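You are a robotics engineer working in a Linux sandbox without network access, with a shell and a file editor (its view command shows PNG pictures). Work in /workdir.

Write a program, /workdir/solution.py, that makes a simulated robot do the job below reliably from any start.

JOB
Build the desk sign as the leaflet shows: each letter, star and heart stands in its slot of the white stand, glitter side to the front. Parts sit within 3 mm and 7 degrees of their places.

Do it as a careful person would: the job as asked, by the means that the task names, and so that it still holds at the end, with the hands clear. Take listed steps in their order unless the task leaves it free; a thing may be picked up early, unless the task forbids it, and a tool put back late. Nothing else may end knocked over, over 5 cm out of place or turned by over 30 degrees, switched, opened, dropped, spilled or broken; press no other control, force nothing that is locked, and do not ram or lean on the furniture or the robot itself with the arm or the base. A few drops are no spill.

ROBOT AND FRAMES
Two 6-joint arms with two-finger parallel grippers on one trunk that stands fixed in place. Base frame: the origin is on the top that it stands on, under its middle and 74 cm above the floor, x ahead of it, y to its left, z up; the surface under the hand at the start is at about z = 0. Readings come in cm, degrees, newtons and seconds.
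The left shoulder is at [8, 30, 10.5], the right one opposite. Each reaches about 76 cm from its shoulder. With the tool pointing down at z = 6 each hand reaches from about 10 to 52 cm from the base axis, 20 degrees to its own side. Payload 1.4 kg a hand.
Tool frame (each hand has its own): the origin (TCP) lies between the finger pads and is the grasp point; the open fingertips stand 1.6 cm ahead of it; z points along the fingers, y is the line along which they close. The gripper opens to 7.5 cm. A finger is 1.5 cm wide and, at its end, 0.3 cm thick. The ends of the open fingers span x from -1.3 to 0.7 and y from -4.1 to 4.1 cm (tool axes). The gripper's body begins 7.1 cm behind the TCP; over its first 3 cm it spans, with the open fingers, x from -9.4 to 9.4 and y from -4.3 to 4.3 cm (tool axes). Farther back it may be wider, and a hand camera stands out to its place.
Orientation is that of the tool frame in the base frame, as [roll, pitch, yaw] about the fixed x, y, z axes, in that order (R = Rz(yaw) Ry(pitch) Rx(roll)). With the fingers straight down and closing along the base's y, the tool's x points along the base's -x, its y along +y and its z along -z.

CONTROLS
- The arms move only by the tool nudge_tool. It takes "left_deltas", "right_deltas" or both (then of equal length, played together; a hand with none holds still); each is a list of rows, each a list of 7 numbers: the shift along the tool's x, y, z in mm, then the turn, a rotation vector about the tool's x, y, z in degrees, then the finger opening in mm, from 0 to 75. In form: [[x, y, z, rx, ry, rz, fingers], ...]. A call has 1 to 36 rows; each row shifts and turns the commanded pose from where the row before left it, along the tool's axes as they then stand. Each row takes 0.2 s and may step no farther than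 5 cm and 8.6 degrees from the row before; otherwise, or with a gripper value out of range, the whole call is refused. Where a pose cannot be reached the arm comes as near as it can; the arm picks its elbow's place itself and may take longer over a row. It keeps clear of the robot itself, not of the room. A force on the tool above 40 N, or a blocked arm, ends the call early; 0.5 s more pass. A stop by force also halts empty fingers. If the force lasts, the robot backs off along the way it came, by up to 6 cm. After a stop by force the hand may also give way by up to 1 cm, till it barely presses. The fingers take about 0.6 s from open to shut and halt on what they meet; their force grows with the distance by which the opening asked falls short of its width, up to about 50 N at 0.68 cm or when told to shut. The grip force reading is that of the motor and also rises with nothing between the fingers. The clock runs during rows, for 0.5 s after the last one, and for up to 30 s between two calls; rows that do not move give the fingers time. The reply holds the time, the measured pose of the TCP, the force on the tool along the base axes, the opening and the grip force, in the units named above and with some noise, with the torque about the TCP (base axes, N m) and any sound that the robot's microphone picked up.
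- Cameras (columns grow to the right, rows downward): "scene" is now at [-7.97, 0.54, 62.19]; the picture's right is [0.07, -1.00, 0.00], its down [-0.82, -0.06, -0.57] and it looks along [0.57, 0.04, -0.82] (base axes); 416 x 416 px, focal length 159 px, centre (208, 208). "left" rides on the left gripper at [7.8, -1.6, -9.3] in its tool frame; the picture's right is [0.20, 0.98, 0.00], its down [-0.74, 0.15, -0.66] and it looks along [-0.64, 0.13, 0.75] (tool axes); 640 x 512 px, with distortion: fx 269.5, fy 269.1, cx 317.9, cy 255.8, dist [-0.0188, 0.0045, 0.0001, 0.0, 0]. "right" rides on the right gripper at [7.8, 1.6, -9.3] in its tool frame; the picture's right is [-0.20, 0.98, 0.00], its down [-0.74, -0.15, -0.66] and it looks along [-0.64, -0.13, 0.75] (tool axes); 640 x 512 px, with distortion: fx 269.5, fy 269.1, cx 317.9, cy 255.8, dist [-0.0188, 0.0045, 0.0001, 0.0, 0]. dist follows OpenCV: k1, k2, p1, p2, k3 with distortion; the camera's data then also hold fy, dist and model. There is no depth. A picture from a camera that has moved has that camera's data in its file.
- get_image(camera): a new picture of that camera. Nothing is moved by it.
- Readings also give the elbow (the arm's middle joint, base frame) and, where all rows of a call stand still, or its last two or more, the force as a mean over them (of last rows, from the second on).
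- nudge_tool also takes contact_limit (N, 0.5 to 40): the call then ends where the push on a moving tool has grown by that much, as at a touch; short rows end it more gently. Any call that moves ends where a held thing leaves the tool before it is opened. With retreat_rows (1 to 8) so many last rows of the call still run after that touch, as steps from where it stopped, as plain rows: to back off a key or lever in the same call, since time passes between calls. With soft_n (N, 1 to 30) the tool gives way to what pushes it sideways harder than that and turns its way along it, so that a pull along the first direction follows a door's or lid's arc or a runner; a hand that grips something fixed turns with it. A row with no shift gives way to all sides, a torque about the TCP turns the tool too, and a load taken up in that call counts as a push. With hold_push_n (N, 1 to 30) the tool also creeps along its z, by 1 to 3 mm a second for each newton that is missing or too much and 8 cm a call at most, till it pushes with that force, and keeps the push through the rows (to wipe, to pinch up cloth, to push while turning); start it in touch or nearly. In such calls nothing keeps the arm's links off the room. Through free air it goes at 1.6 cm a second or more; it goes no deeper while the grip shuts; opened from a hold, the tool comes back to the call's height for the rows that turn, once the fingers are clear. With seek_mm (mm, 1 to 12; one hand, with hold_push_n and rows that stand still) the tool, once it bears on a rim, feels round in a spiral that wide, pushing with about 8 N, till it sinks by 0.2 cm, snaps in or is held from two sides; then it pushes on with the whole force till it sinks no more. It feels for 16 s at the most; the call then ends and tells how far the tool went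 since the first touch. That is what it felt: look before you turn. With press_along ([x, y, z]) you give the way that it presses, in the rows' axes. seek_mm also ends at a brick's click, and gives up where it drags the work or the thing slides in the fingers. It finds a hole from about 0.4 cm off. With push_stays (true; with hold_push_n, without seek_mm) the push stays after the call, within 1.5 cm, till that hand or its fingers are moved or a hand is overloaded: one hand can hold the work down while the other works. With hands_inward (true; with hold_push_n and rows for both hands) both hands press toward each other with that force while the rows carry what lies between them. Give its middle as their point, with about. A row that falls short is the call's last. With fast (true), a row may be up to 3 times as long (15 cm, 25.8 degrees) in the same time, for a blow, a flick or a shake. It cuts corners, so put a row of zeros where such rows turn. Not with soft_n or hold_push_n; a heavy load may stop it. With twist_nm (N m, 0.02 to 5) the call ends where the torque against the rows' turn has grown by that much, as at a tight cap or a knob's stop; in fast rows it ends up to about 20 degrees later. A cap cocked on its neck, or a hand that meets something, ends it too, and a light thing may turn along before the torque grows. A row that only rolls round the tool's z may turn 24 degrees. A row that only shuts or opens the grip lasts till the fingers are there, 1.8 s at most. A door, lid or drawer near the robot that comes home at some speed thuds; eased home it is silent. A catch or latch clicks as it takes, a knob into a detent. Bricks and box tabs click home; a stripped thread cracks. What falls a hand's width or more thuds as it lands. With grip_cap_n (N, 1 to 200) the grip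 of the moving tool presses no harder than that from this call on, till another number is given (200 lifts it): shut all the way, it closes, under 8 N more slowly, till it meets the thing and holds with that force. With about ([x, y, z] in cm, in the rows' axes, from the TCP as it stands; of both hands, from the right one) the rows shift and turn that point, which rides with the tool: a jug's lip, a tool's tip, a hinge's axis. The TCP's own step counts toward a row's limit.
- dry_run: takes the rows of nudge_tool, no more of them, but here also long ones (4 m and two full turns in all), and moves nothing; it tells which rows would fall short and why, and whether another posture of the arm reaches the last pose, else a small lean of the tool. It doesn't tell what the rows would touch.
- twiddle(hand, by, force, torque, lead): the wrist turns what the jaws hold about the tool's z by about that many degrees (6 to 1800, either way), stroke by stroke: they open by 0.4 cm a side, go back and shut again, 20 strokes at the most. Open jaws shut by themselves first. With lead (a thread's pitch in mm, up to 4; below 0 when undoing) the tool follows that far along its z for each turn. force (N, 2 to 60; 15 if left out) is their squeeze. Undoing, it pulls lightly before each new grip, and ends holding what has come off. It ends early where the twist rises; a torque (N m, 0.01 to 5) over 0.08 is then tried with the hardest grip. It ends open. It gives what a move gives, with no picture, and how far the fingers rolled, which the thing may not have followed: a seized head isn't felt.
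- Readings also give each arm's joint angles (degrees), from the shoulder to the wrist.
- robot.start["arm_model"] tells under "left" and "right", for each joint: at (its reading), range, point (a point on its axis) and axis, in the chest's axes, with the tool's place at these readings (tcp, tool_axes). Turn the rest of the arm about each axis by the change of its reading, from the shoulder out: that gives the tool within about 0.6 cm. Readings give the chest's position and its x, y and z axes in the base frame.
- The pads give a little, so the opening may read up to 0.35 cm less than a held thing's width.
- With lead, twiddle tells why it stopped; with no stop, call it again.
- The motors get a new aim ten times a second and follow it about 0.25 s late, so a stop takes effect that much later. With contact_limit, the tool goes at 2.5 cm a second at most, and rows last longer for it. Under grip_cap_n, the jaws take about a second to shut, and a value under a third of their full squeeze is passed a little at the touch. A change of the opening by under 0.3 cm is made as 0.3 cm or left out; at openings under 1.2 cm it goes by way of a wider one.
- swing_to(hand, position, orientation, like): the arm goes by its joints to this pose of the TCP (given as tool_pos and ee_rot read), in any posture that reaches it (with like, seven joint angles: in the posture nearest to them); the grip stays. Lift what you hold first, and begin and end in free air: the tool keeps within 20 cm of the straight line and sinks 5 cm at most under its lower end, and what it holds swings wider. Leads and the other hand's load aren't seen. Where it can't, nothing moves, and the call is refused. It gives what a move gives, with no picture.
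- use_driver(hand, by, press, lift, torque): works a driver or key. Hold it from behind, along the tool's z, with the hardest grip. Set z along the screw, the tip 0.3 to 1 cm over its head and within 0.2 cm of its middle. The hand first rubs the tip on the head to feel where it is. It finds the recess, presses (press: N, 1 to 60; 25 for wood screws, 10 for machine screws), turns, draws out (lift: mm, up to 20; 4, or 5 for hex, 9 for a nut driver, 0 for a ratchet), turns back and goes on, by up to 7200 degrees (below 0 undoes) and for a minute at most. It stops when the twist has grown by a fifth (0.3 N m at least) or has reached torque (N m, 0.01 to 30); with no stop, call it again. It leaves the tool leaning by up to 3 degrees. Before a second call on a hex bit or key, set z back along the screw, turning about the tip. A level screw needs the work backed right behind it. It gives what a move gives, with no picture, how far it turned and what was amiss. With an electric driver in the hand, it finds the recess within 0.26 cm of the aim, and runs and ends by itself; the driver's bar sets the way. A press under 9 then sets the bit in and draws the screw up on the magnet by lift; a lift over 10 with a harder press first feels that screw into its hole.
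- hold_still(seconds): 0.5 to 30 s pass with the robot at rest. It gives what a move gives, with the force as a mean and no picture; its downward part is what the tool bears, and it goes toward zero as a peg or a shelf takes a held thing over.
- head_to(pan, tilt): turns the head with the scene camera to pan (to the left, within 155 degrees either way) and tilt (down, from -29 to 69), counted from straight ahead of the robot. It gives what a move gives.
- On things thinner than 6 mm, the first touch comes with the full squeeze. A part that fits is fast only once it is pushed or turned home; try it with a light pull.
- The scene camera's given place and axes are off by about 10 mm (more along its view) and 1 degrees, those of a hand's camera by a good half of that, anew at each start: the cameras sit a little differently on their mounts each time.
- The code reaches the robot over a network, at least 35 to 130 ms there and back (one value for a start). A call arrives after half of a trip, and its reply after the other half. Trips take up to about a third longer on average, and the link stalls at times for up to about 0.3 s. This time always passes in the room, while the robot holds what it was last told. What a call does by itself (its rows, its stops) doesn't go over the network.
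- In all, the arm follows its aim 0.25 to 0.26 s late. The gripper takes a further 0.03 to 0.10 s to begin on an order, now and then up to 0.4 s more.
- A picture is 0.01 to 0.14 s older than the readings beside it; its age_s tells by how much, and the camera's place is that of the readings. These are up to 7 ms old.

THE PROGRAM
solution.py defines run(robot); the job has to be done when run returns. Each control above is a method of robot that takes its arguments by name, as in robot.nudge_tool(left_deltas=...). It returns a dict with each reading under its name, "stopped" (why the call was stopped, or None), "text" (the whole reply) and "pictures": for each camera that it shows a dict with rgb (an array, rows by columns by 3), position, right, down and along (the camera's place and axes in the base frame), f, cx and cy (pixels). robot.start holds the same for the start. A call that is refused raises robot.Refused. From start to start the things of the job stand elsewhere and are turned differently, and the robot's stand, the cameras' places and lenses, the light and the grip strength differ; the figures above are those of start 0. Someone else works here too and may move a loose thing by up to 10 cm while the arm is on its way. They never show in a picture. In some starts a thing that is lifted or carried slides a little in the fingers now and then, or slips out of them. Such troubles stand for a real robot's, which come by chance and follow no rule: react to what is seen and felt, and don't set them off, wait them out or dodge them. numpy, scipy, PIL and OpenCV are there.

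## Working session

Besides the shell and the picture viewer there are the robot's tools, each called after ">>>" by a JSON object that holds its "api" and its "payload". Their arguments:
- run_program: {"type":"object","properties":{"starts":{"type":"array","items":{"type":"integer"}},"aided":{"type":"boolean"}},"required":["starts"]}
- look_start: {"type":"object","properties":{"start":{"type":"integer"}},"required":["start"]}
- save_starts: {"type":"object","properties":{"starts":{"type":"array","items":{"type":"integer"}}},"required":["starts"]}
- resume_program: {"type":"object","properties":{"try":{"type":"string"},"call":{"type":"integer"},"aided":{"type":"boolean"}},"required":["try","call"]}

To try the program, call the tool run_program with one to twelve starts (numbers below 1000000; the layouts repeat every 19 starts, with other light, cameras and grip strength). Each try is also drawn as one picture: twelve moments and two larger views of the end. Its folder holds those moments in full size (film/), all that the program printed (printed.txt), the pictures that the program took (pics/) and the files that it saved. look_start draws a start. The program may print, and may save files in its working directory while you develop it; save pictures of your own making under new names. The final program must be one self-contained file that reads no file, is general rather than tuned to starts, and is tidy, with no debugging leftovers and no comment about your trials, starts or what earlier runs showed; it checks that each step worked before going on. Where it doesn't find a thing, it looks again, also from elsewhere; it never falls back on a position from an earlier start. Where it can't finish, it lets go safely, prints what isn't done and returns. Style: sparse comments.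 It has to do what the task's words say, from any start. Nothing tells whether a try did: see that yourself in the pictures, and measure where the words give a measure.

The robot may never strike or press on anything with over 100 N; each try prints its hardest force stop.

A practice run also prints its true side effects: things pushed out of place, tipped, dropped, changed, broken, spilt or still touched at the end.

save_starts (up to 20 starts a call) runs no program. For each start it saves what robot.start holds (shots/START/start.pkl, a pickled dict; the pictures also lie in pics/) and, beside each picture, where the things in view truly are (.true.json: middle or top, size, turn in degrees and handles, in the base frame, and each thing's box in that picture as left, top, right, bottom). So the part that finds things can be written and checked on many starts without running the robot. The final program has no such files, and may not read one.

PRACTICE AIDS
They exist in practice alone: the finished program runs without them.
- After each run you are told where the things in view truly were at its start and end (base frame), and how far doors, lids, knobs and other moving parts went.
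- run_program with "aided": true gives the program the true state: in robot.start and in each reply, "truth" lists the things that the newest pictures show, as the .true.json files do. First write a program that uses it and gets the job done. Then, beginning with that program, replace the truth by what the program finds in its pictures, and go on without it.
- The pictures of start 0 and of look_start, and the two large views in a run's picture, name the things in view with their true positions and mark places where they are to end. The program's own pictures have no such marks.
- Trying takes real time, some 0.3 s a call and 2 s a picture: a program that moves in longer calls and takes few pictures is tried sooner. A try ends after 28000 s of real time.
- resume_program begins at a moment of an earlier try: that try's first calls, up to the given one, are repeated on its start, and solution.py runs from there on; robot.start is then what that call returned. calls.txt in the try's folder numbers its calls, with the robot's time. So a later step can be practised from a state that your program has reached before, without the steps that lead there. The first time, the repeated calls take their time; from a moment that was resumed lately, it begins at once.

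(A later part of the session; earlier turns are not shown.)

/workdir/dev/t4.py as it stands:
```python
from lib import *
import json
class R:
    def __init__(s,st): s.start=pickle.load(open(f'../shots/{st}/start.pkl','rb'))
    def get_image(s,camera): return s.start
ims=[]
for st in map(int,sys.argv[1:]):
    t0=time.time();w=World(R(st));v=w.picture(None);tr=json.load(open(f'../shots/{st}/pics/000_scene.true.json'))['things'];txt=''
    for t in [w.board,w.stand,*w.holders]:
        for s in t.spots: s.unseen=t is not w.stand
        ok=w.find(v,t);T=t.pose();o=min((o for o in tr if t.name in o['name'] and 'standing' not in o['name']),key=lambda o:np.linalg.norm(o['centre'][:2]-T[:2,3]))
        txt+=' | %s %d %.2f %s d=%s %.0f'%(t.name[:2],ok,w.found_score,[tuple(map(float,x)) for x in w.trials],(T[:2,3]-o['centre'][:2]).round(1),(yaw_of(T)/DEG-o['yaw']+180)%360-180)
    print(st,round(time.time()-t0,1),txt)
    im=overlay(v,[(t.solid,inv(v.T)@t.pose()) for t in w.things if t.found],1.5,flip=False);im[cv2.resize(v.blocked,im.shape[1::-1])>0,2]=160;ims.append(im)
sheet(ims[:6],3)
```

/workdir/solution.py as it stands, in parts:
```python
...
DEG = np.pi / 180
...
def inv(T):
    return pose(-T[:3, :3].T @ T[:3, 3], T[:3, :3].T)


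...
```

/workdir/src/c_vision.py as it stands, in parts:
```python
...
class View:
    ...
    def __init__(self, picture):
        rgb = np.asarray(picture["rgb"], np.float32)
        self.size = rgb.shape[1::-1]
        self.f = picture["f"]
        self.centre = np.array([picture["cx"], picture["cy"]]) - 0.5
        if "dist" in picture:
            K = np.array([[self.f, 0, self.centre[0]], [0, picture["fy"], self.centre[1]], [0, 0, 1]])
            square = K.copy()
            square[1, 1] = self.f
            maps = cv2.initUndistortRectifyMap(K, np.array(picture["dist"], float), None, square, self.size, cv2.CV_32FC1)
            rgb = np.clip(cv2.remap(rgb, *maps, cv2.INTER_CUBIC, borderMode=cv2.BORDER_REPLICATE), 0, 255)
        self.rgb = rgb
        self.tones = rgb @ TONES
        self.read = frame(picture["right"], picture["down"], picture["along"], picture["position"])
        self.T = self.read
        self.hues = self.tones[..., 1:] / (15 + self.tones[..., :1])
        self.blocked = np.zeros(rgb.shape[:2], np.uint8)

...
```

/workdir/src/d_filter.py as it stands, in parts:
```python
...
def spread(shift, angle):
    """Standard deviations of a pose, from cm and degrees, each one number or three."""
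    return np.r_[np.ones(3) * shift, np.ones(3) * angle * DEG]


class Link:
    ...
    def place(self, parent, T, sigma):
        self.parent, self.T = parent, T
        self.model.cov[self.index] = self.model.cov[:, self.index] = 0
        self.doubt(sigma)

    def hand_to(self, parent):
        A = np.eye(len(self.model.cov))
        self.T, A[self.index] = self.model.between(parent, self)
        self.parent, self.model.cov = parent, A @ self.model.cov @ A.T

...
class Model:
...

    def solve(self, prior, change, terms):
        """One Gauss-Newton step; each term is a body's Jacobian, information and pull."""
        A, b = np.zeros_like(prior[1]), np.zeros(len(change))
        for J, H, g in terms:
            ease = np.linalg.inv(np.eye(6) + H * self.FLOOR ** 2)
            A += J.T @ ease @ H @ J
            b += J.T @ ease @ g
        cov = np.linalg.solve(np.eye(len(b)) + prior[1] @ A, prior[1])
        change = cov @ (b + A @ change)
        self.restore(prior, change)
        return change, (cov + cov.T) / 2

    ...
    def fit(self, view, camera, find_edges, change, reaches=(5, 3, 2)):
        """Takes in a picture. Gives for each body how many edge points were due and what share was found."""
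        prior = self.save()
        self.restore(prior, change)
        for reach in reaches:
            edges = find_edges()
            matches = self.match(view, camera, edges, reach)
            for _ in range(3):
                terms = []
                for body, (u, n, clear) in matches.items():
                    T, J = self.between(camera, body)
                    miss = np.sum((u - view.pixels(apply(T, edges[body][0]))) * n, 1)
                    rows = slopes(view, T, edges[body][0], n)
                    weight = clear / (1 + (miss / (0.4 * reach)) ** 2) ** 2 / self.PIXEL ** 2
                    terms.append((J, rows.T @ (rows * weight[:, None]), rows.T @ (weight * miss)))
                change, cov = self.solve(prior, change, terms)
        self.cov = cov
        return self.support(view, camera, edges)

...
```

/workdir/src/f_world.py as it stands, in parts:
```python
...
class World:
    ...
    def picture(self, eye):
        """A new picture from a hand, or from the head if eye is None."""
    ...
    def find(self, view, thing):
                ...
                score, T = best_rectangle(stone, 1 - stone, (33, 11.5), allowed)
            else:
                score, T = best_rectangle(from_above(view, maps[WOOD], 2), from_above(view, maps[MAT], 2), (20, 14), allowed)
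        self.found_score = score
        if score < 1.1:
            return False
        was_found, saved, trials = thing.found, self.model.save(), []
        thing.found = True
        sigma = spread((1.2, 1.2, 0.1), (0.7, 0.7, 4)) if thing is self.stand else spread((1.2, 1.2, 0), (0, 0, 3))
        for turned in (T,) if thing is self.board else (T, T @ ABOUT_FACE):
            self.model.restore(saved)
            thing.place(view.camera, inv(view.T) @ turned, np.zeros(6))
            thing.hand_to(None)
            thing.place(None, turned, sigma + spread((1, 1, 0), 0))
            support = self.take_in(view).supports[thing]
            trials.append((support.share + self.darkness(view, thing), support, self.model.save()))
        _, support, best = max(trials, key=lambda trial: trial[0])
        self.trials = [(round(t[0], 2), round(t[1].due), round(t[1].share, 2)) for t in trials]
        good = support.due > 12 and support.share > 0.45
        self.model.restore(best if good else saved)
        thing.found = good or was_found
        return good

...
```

View /workdir/z.png

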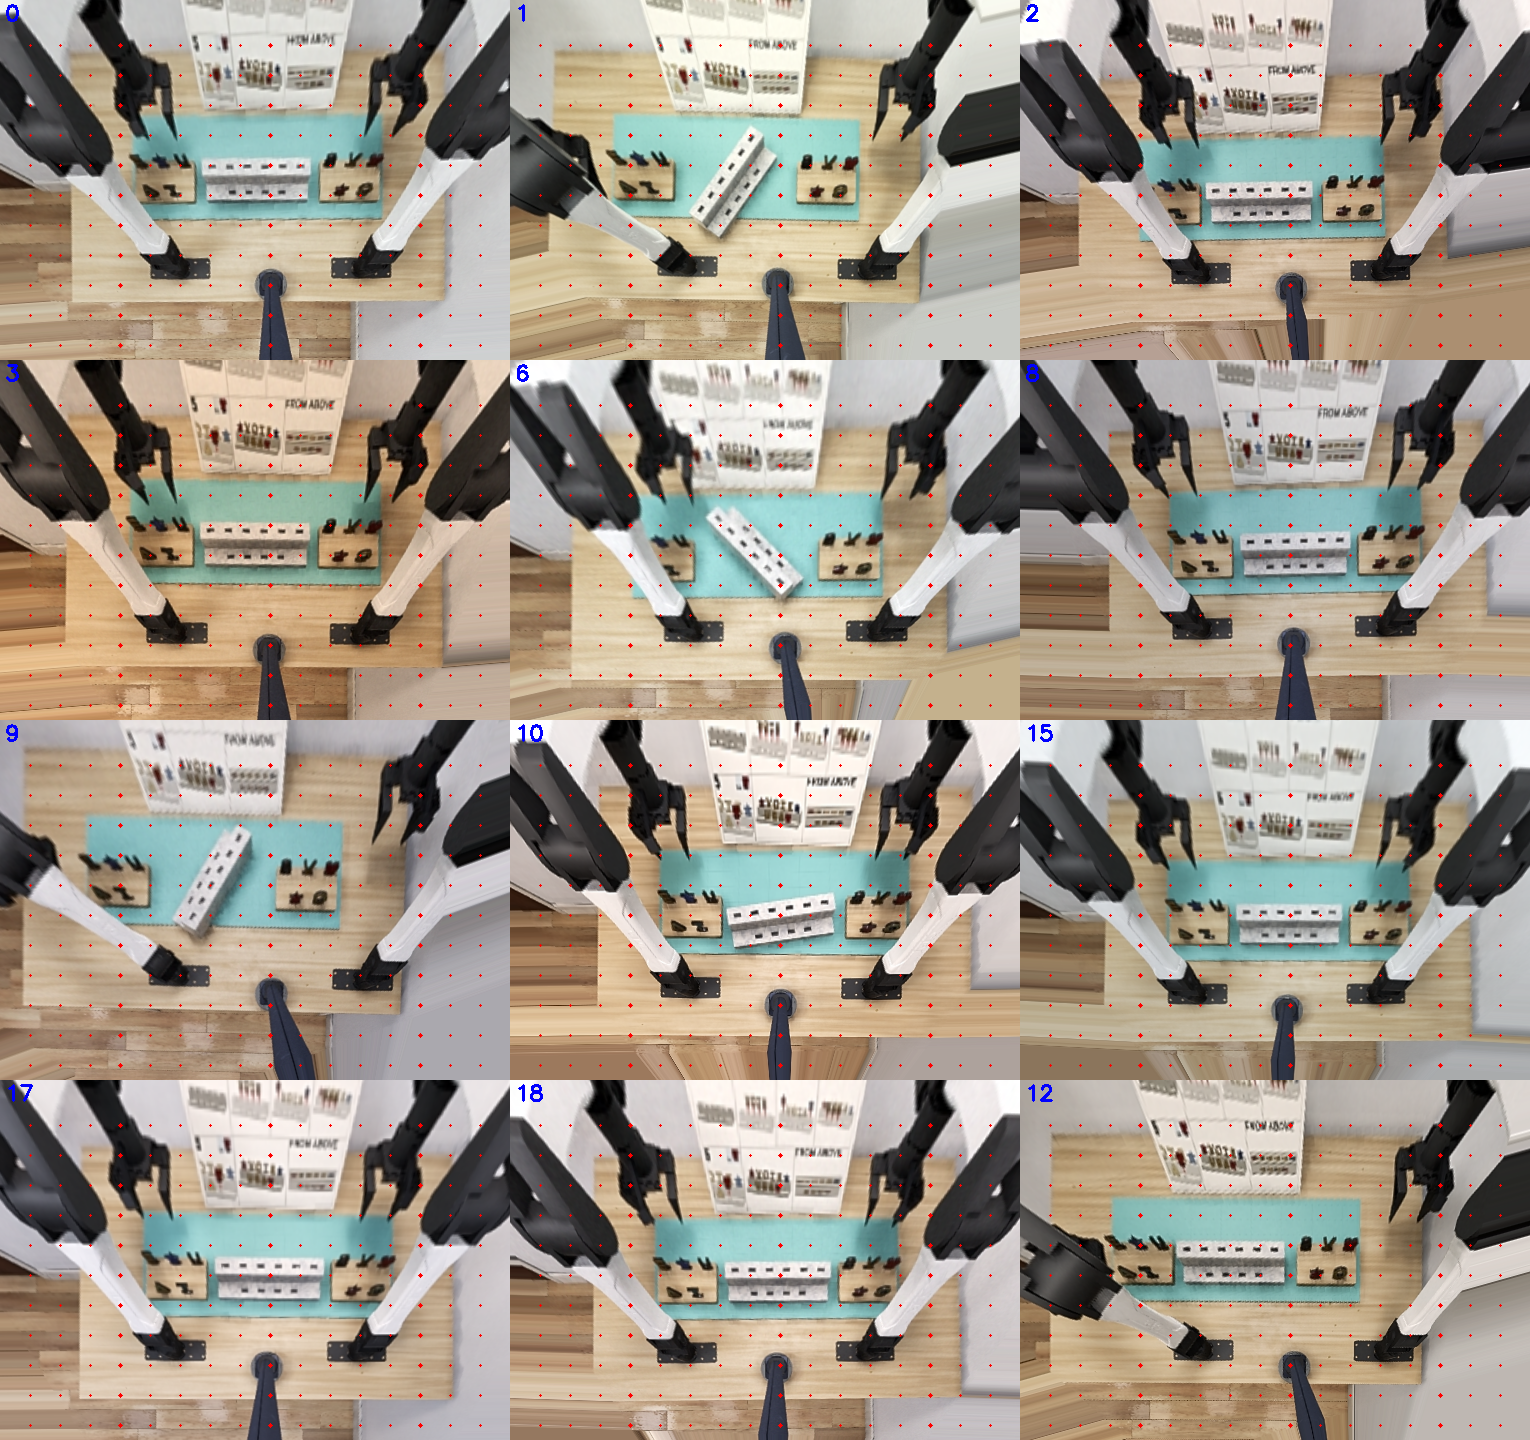

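```bash
cd /workdir; python - <<'E'
s=open('src/f_world.py').read()
s=s.replace('''            thing.place(view.camera, inv(view.T) @ turned, np.zeros(6))
            thing.hand_to(None)
            thing.place(None, turned, sigma + spread((1, 1, 0), 0))
''','''            thing.place(None, turned, sigma)
''').replace("spread((1.2, 1.2, 0.1), (0.7, 0.7, 4)) if thing is self.stand else spread((1.2, 1.2, 0), (0, 0, 3))","spread((1.5, 1.5, 0.1), (0.7, 0.7, 4)) if thing is self.stand else spread((1.5, 1.5, 0), (0, 0, 3))")
open('src/f_world.py','w').write(s)
s=open('src/d_filter.py').read()
s=s.replace('''    def solve(self, prior, change, terms):
        """One Gauss-Newton step; each term is a body's Jacobian, information and pull."""''','''    def solve(self, prior, change, terms, floor=FLOOR):
        """One Gauss-Newton step; each term is a body's Jacobian, information and pull, trusted down to floor."""''').replace("H * self.FLOOR ** 2","H * floor ** 2")
s=s.replace('''                    terms.append((J, rows.T @ (rows * weight[:, None]), rows.T @ (weight * miss)))
                change, cov = self.solve(prior, change, terms)''','''                    terms.append((J, rows.T @ (rows * weight[:, None]), rows.T @ (weight * miss)))
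                change, cov = self.solve(prior, change, terms, self.FLOOR * view.coarseness)''')
open('src/d_filter.py','w').write(s)
s=open('src/c_vision.py').read()
s=s.replace('''        self.f = picture["f"]
''','''        self.f = picture["f"]
        self.coarseness = 1 if "dist" in picture else spread(15, 6 / DEG)
''').replace("spread(15, 6 / DEG)","np.repeat((15, 6), 3)")
open('src/c_vision.py','w').write(s)
E
cd dev; python t4.py 1 5 6 9 11 12 0 2 3 4 7 8 10 13 14 15 16 17 18
```

```text
1 4.0  | bo 1 2.72 [(0.8600000143051147, 60.0, 0.8600000143051147)] d=[0.2 0. ] -1 | st 1 1.84 [(1.659999966621399, 206.0, 0.9800000190734863), (0.9399999976158142, 142.0, 0.8199999928474426)] d=[0.5 0.3] -1 | ho 1 1.57 [(1.809999942779541, 48.0, 0.9700000286102295), (0.6100000143051147, 49.0, 0.8500000238418579)] d=[-0.1  0.5] -1 | ho 1 1.44 [(1.6699999570846558, 17.0, 0.8500000238418579), (0.7300000190734863, 18.0, 0.7900000214576721)] d=[1.4 0.6] -2
5 3.8  | bo 1 2.47 [(0.9900000095367432, 44.0, 0.9900000095367432)] d=[-0.4  0.6] -0 | st 1 1.82 [(1.7000000476837158, 209.0, 1.0), (0.9900000095367432, 134.0, 0.8500000238418579)] d=[-0.2  0.5] -0 | ho 1 1.49 [(1.7699999809265137, 47.0, 0.9200000166893005), (0.7599999904632568, 46.0, 0.8399999737739563)] d=[-0.3  0.5] -1 | ho 1 1.16 [(1.1799999475479126, 12.0, 0.7200000286102295), (0.9800000190734863, 16.0, 0.8700000047683716)] d=[-0.7  0.7] 3
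6 3.6  | bo 1 2.68 [(0.9700000286102295, 43.0, 0.9700000286102295)] d=[-1.1 -1.1] 0 | st 1 1.74 [(0.550000011920929, 184.0, 0.5099999904632568), (1.3200000524520874, 199.0, 0.949999988079071)] d=[-0.9 -0.6] 0 | ho 1 1.55 [(1.7200000286102295, 42.0, 0.9100000262260437), (0.7099999785423279, 40.0, 0.8500000238418579)] d=[-0.4 -0.4] 0 | ho 0 1.18 [(0.8600000143051147, 10.0, 0.5199999809265137), (0.5099999904632568, 19.0, 0.6899999976158142)] d=[-28.5  20.3] 90
9 3.8  | bo 1 2.76 [(0.8999999761581421, 63.0, 0.8999999761581421)] d=[ 3.6 -0.9] -2 | st 1 1.73 [(0.05000000074505806, 164.0, 0.1599999964237213), (1.2300000190734863, 131.0, 0.9599999785423279)] d=[ 3.4 -1. ] -1 | ho 1 1.52 [(1.7999999523162842, 46.0, 0.9700000286102295), (0.6899999976158142, 51.0, 0.8100000023841858)] d=[ 2.9 -0.7] -1 | ho 1 1.44 [(1.6399999856948853, 20.0, 0.8299999833106995), (0.8700000047683716, 21.0, 0.800000011920929)] d=[ 4.8 -0.3] 1
11 3.9  | bo 1 2.63 [(0.9800000190734863, 46.0, 0.9800000190734863)] d=[-2.  -1.1] 0 | st 1 1.82 [(1.0299999713897705, 207.0, 0.5799999833106995), (1.1399999856948853, 140.0, 0.9200000166893005)] d=[-2.  -0.6] 1 | ho 1 1.49 [(1.840000033378601, 43.0, 0.9900000095367432), (0.7599999904632568, 44.0, 0.8799999952316284)] d=[-1.6 -0.6] -0 | ho 1 1.18 [(1.600000023841858, 14.0, 0.9100000262260437), (0.9700000286102295, 19.0, 0.8700000047683716)] d=[-1.7 -0.2] 2
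12 3.7  | bo 1 2.64 [(1.0, 57.0, 1.0)] d=[-1.  -1.1] -0 | st 1 1.75 [(1.7899999618530273, 200.0, 0.9800000190734863), (0.5199999809265137, 119.0, 0.3199999928474426)] d=[-0.9 -0.9] -0 | ho 1 1.47 [(1.7200000286102295, 43.0, 0.8700000047683716), (0.7099999785423279, 50.0, 0.7900000214576721)] d=[-0.8 -0.7] 0 | ho 1 1.25 [(1.4700000286102295, 13.0, 0.6200000047683716), (0.6499999761581421, 15.0, 0.6000000238418579)] d=[-0.6 -0.5] 0
0 3.3  | bo 1 2.48 [(0.9800000190734863, 46.0, 0.9800000190734863)] d=[-0.3  0.3] 0 | st 1 1.80 [(1.5399999618530273, 137.0, 1.0), (0.46000000834465027, 85.0, 0.6200000047683716)] d=[-0.1  0.3] 0 | ho 1 1.45 [(1.7000000476837158, 27.0, 0.8799999952316284), (0.75, 34.0, 0.8299999833106995)] d=[0.3 0.3] -1 | ho 1 1.37 [(1.6200000047683716, 21.0, 0.7900000214576721), (0.8899999856948853, 26.0, 0.8500000238418579)] d=[-0.1  0.2] 1
2 3.7  | bo 1 2.54 [(0.9800000190734863, 45.0, 0.9800000190734863)] d=[-1.5  0.6] 1 | st 1 1.86 [(1.75, 210.0, 1.0), (0.9900000095367432, 140.0, 0.8299999833106995)] d=[-1.2  0.5] 1 | ho 1 1.48 [(1.7599999904632568, 47.0, 0.9300000071525574), (0.699999988079071, 44.0, 0.7300000190734863)] d=[-0.5  0.5] 1 | ho 1 1.10 [(0.8799999952316284, 16.0, 0.7599999904632568), (0.7300000190734863, 21.0, 0.7300000190734863)] d=[-3.9 -1.9] -88
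3 3.6  | bo 1 2.47 [(0.9900000095367432, 46.0, 0.9900000095367432)] d=[-1.8  0.2] -0 | st 1 1.72 [(1.7599999904632568, 209.0, 1.0), (1.1100000143051147, 135.0, 0.8600000143051147)] d=[-1.2  0.2] -0 | ho 1 1.40 [(1.7300000190734863, 31.0, 0.8700000047683716), (0.8899999856948853, 47.0, 0.8399999737739563)] d=[-1.3 -0. ] -0 | ho 1 1.35 [(1.7000000476837158, 23.0, 0.8399999737739563), (0.8999999761581421, 23.0, 0.8399999737739563)] d=[-1.5  0.6] 0
4 3.4  | bo 1 2.49 [(0.9800000190734863, 44.0, 0.9800000190734863)] d=[0.9 0.3] -0 | st 1 1.84 [(1.809999942779541, 177.0, 0.9900000095367432), (1.090000033378601, 118.0, 0.8500000238418579)] d=[1.  0.3] 0 | ho 1 1.47 [(1.5299999713897705, 36.0, 0.7599999904632568), (0.7099999785423279, 47.0, 0.8299999833106995)] d=[1.3 0.4] 1 | ho 1 1.13 [(0.8799999952316284, 13.0, 0.5), (0.6100000143051147, 17.0, 0.7300000190734863)] d=[0.6 0.4] 2
7 3.4  | bo 1 2.66 [(0.8299999833106995, 44.0, 0.8299999833106995)] d=[-2.2 -1.1] -0 | st 1 1.80 [(0.9100000262260437, 211.0, 0.5600000023841858), (1.590000033378601, 205.0, 0.9599999785423279)] d=[-2.  -0.6] -0 | ho 1 1.48 [(1.690000057220459, 37.0, 0.8999999761581421), (0.6000000238418579, 47.0, 0.8299999833106995)] d=[-2.  -0.4] -1 | ho 1 1.18 [(1.3700000047683716, 13.0, 0.9700000286102295), (0.550000011920929, 15.0, 0.699999988079071)] d=[-1.4 -0.4] -0
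8 3.6  | bo 1 2.53 [(0.9700000286102295, 46.0, 0.9700000286102295)] d=[ 0.1 -0.1] 1 | st 1 1.81 [(1.7699999809265137, 211.0, 1.0), (1.0800000429153442, 139.0, 0.8500000238418579)] d=[ 0.4 -0.2] 0 | ho 1 1.45 [(1.7200000286102295, 27.0, 0.9100000262260437), (0.7400000095367432, 28.0, 0.7699999809265137)] d=[0.2 0.1] 0 | ho 1 1.39 [(1.440000057220459, 23.0, 0.6000000238418579), (0.550000011920929, 23.0, 0.5400000214576721)] d=[ 0.8 -0.6] -0
10 3.6  | bo 1 2.53 [(0.9599999785423279, 44.0, 0.9599999785423279)] d=[-0.4 -0.2] -1 | st 1 1.83 [(1.7200000286102295, 211.0, 1.0), (0.9700000286102295, 145.0, 0.8199999928474426)] d=[-0.1 -0.2] -1 | ho 1 1.43 [(1.559999942779541, 27.0, 0.7200000286102295), (0.5799999833106995, 25.0, 0.6399999856948853)] d=[-0.4 -0.4] -0 | ho 1 1.41 [(1.2100000381469727, 27.0, 0.4699999988079071), (0.4099999964237213, 29.0, 0.5600000023841858)] d=[0.6 0.5] -0
13 3.5  | bo 1 2.59 [(1.0, 55.0, 1.0)] d=[-0.3  1.1] 1 | st 1 1.74 [(1.4800000190734863, 152.0, 0.9900000095367432), (0.2199999988079071, 94.0, 0.5799999833106995)] d=[-0.1  1.3] 1 | ho 1 1.55 [(1.8300000429153442, 43.0, 0.9800000190734863), (0.6700000166893005, 44.0, 0.7900000214576721)] d=[0.9 1.6] 1 | ho 0 1.19 [(1.7100000381469727, 8.0, 0.8799999952316284), (0.5600000023841858, 14.0, 0.6000000238418579)] d=[-33.5  10.3] 90
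14 3.7  | bo 1 2.51 [(0.9900000095367432, 44.0, 0.9900000095367432)] d=[0.5 0.3] -0 | st 1 1.82 [(1.8799999952316284, 170.0, 0.9800000190734863), (1.2200000286102295, 121.0, 0.8399999737739563)] d=[0.8 0.5] -0 | ho 1 1.45 [(1.7599999904632568, 42.0, 0.8700000047683716), (0.8500000238418579, 46.0, 0.8700000047683716)] d=[1.  0.4] -1 | ho 1 1.11 [(0.7099999785423279, 21.0, 0.38999998569488525), (0.7300000190734863, 22.0, 0.6000000238418579)] d=[-1.7 -2. ] 90
15 3.9  | bo 1 2.51 [(1.0, 41.0, 1.0)] d=[-2.1  1.1] 0 | st 1 1.87 [(1.5700000524520874, 195.0, 0.9900000095367432), (0.949999988079071, 134.0, 0.8299999833106995)] d=[-1.8  0.9] 0 | ho 1 1.46 [(1.559999942779541, 22.0, 0.8500000238418579), (0.75, 21.0, 0.8600000143051147)] d=[-1.5  1.2] 2 | ho 1 1.44 [(1.7200000286102295, 18.0, 0.9300000071525574), (0.7099999785423279, 23.0, 0.6800000071525574)] d=[-1.9  0.9] -0
16 3.5  | bo 1 2.51 [(0.9900000095367432, 44.0, 0.9900000095367432)] d=[1.8 0.3] -0 | st 1 1.81 [(1.5399999618530273, 149.0, 0.9800000190734863), (0.9100000262260437, 102.0, 0.800000011920929)] d=[1.8 0. ] 0 | ho 1 1.49 [(1.649999976158142, 39.0, 0.8700000047683716), (0.6899999976158142, 44.0, 0.8299999833106995)] d=[2.1 0. ] 0 | ho 0 1.15 [(1.1100000143051147, 10.0, 0.7200000286102295), (0.49000000953674316, 18.0, 0.6000000238418579)] d=[-28.5  20.3] 90
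17 3.4  | bo 1 2.55 [(0.9900000095367432, 43.0, 0.9900000095367432)] d=[-1.1  1.2] -0 | st 1 1.82 [(1.409999966621399, 156.0, 0.9599999785423279), (0.7900000214576721, 102.0, 0.800000011920929)] d=[-0.7  0.9] -0 | ho 1 1.46 [(1.4500000476837158, 15.0, 0.7699999809265137), (0.550000011920929, 38.0, 0.7200000286102295)] d=[-0.2  1. ] 1 | ho 1 1.44 [(1.5099999904632568, 28.0, 0.6899999976158142), (0.6700000166893005, 27.0, 0.6899999976158142)] d=[-0.3  0.9] -1
18 3.6  | bo 1 2.51 [(0.9900000095367432, 42.0, 0.9900000095367432)] d=[-1.3  1.2] 1 | st 1 1.85 [(1.600000023841858, 204.0, 0.9900000095367432), (0.949999988079071, 132.0, 0.8399999737739563)] d=[-1.1  1. ] 1 | ho 1 1.45 [(1.5, 24.0, 0.8100000023841858), (0.5799999833106995, 27.0, 0.7200000286102295)] d=[-0.9  1.1] 2 | ho 1 1.43 [(1.7000000476837158, 24.0, 0.8799999952316284), (0.7799999713897705, 22.0, 0.7200000286102295)] d=[-0.5  0.8] -0
```

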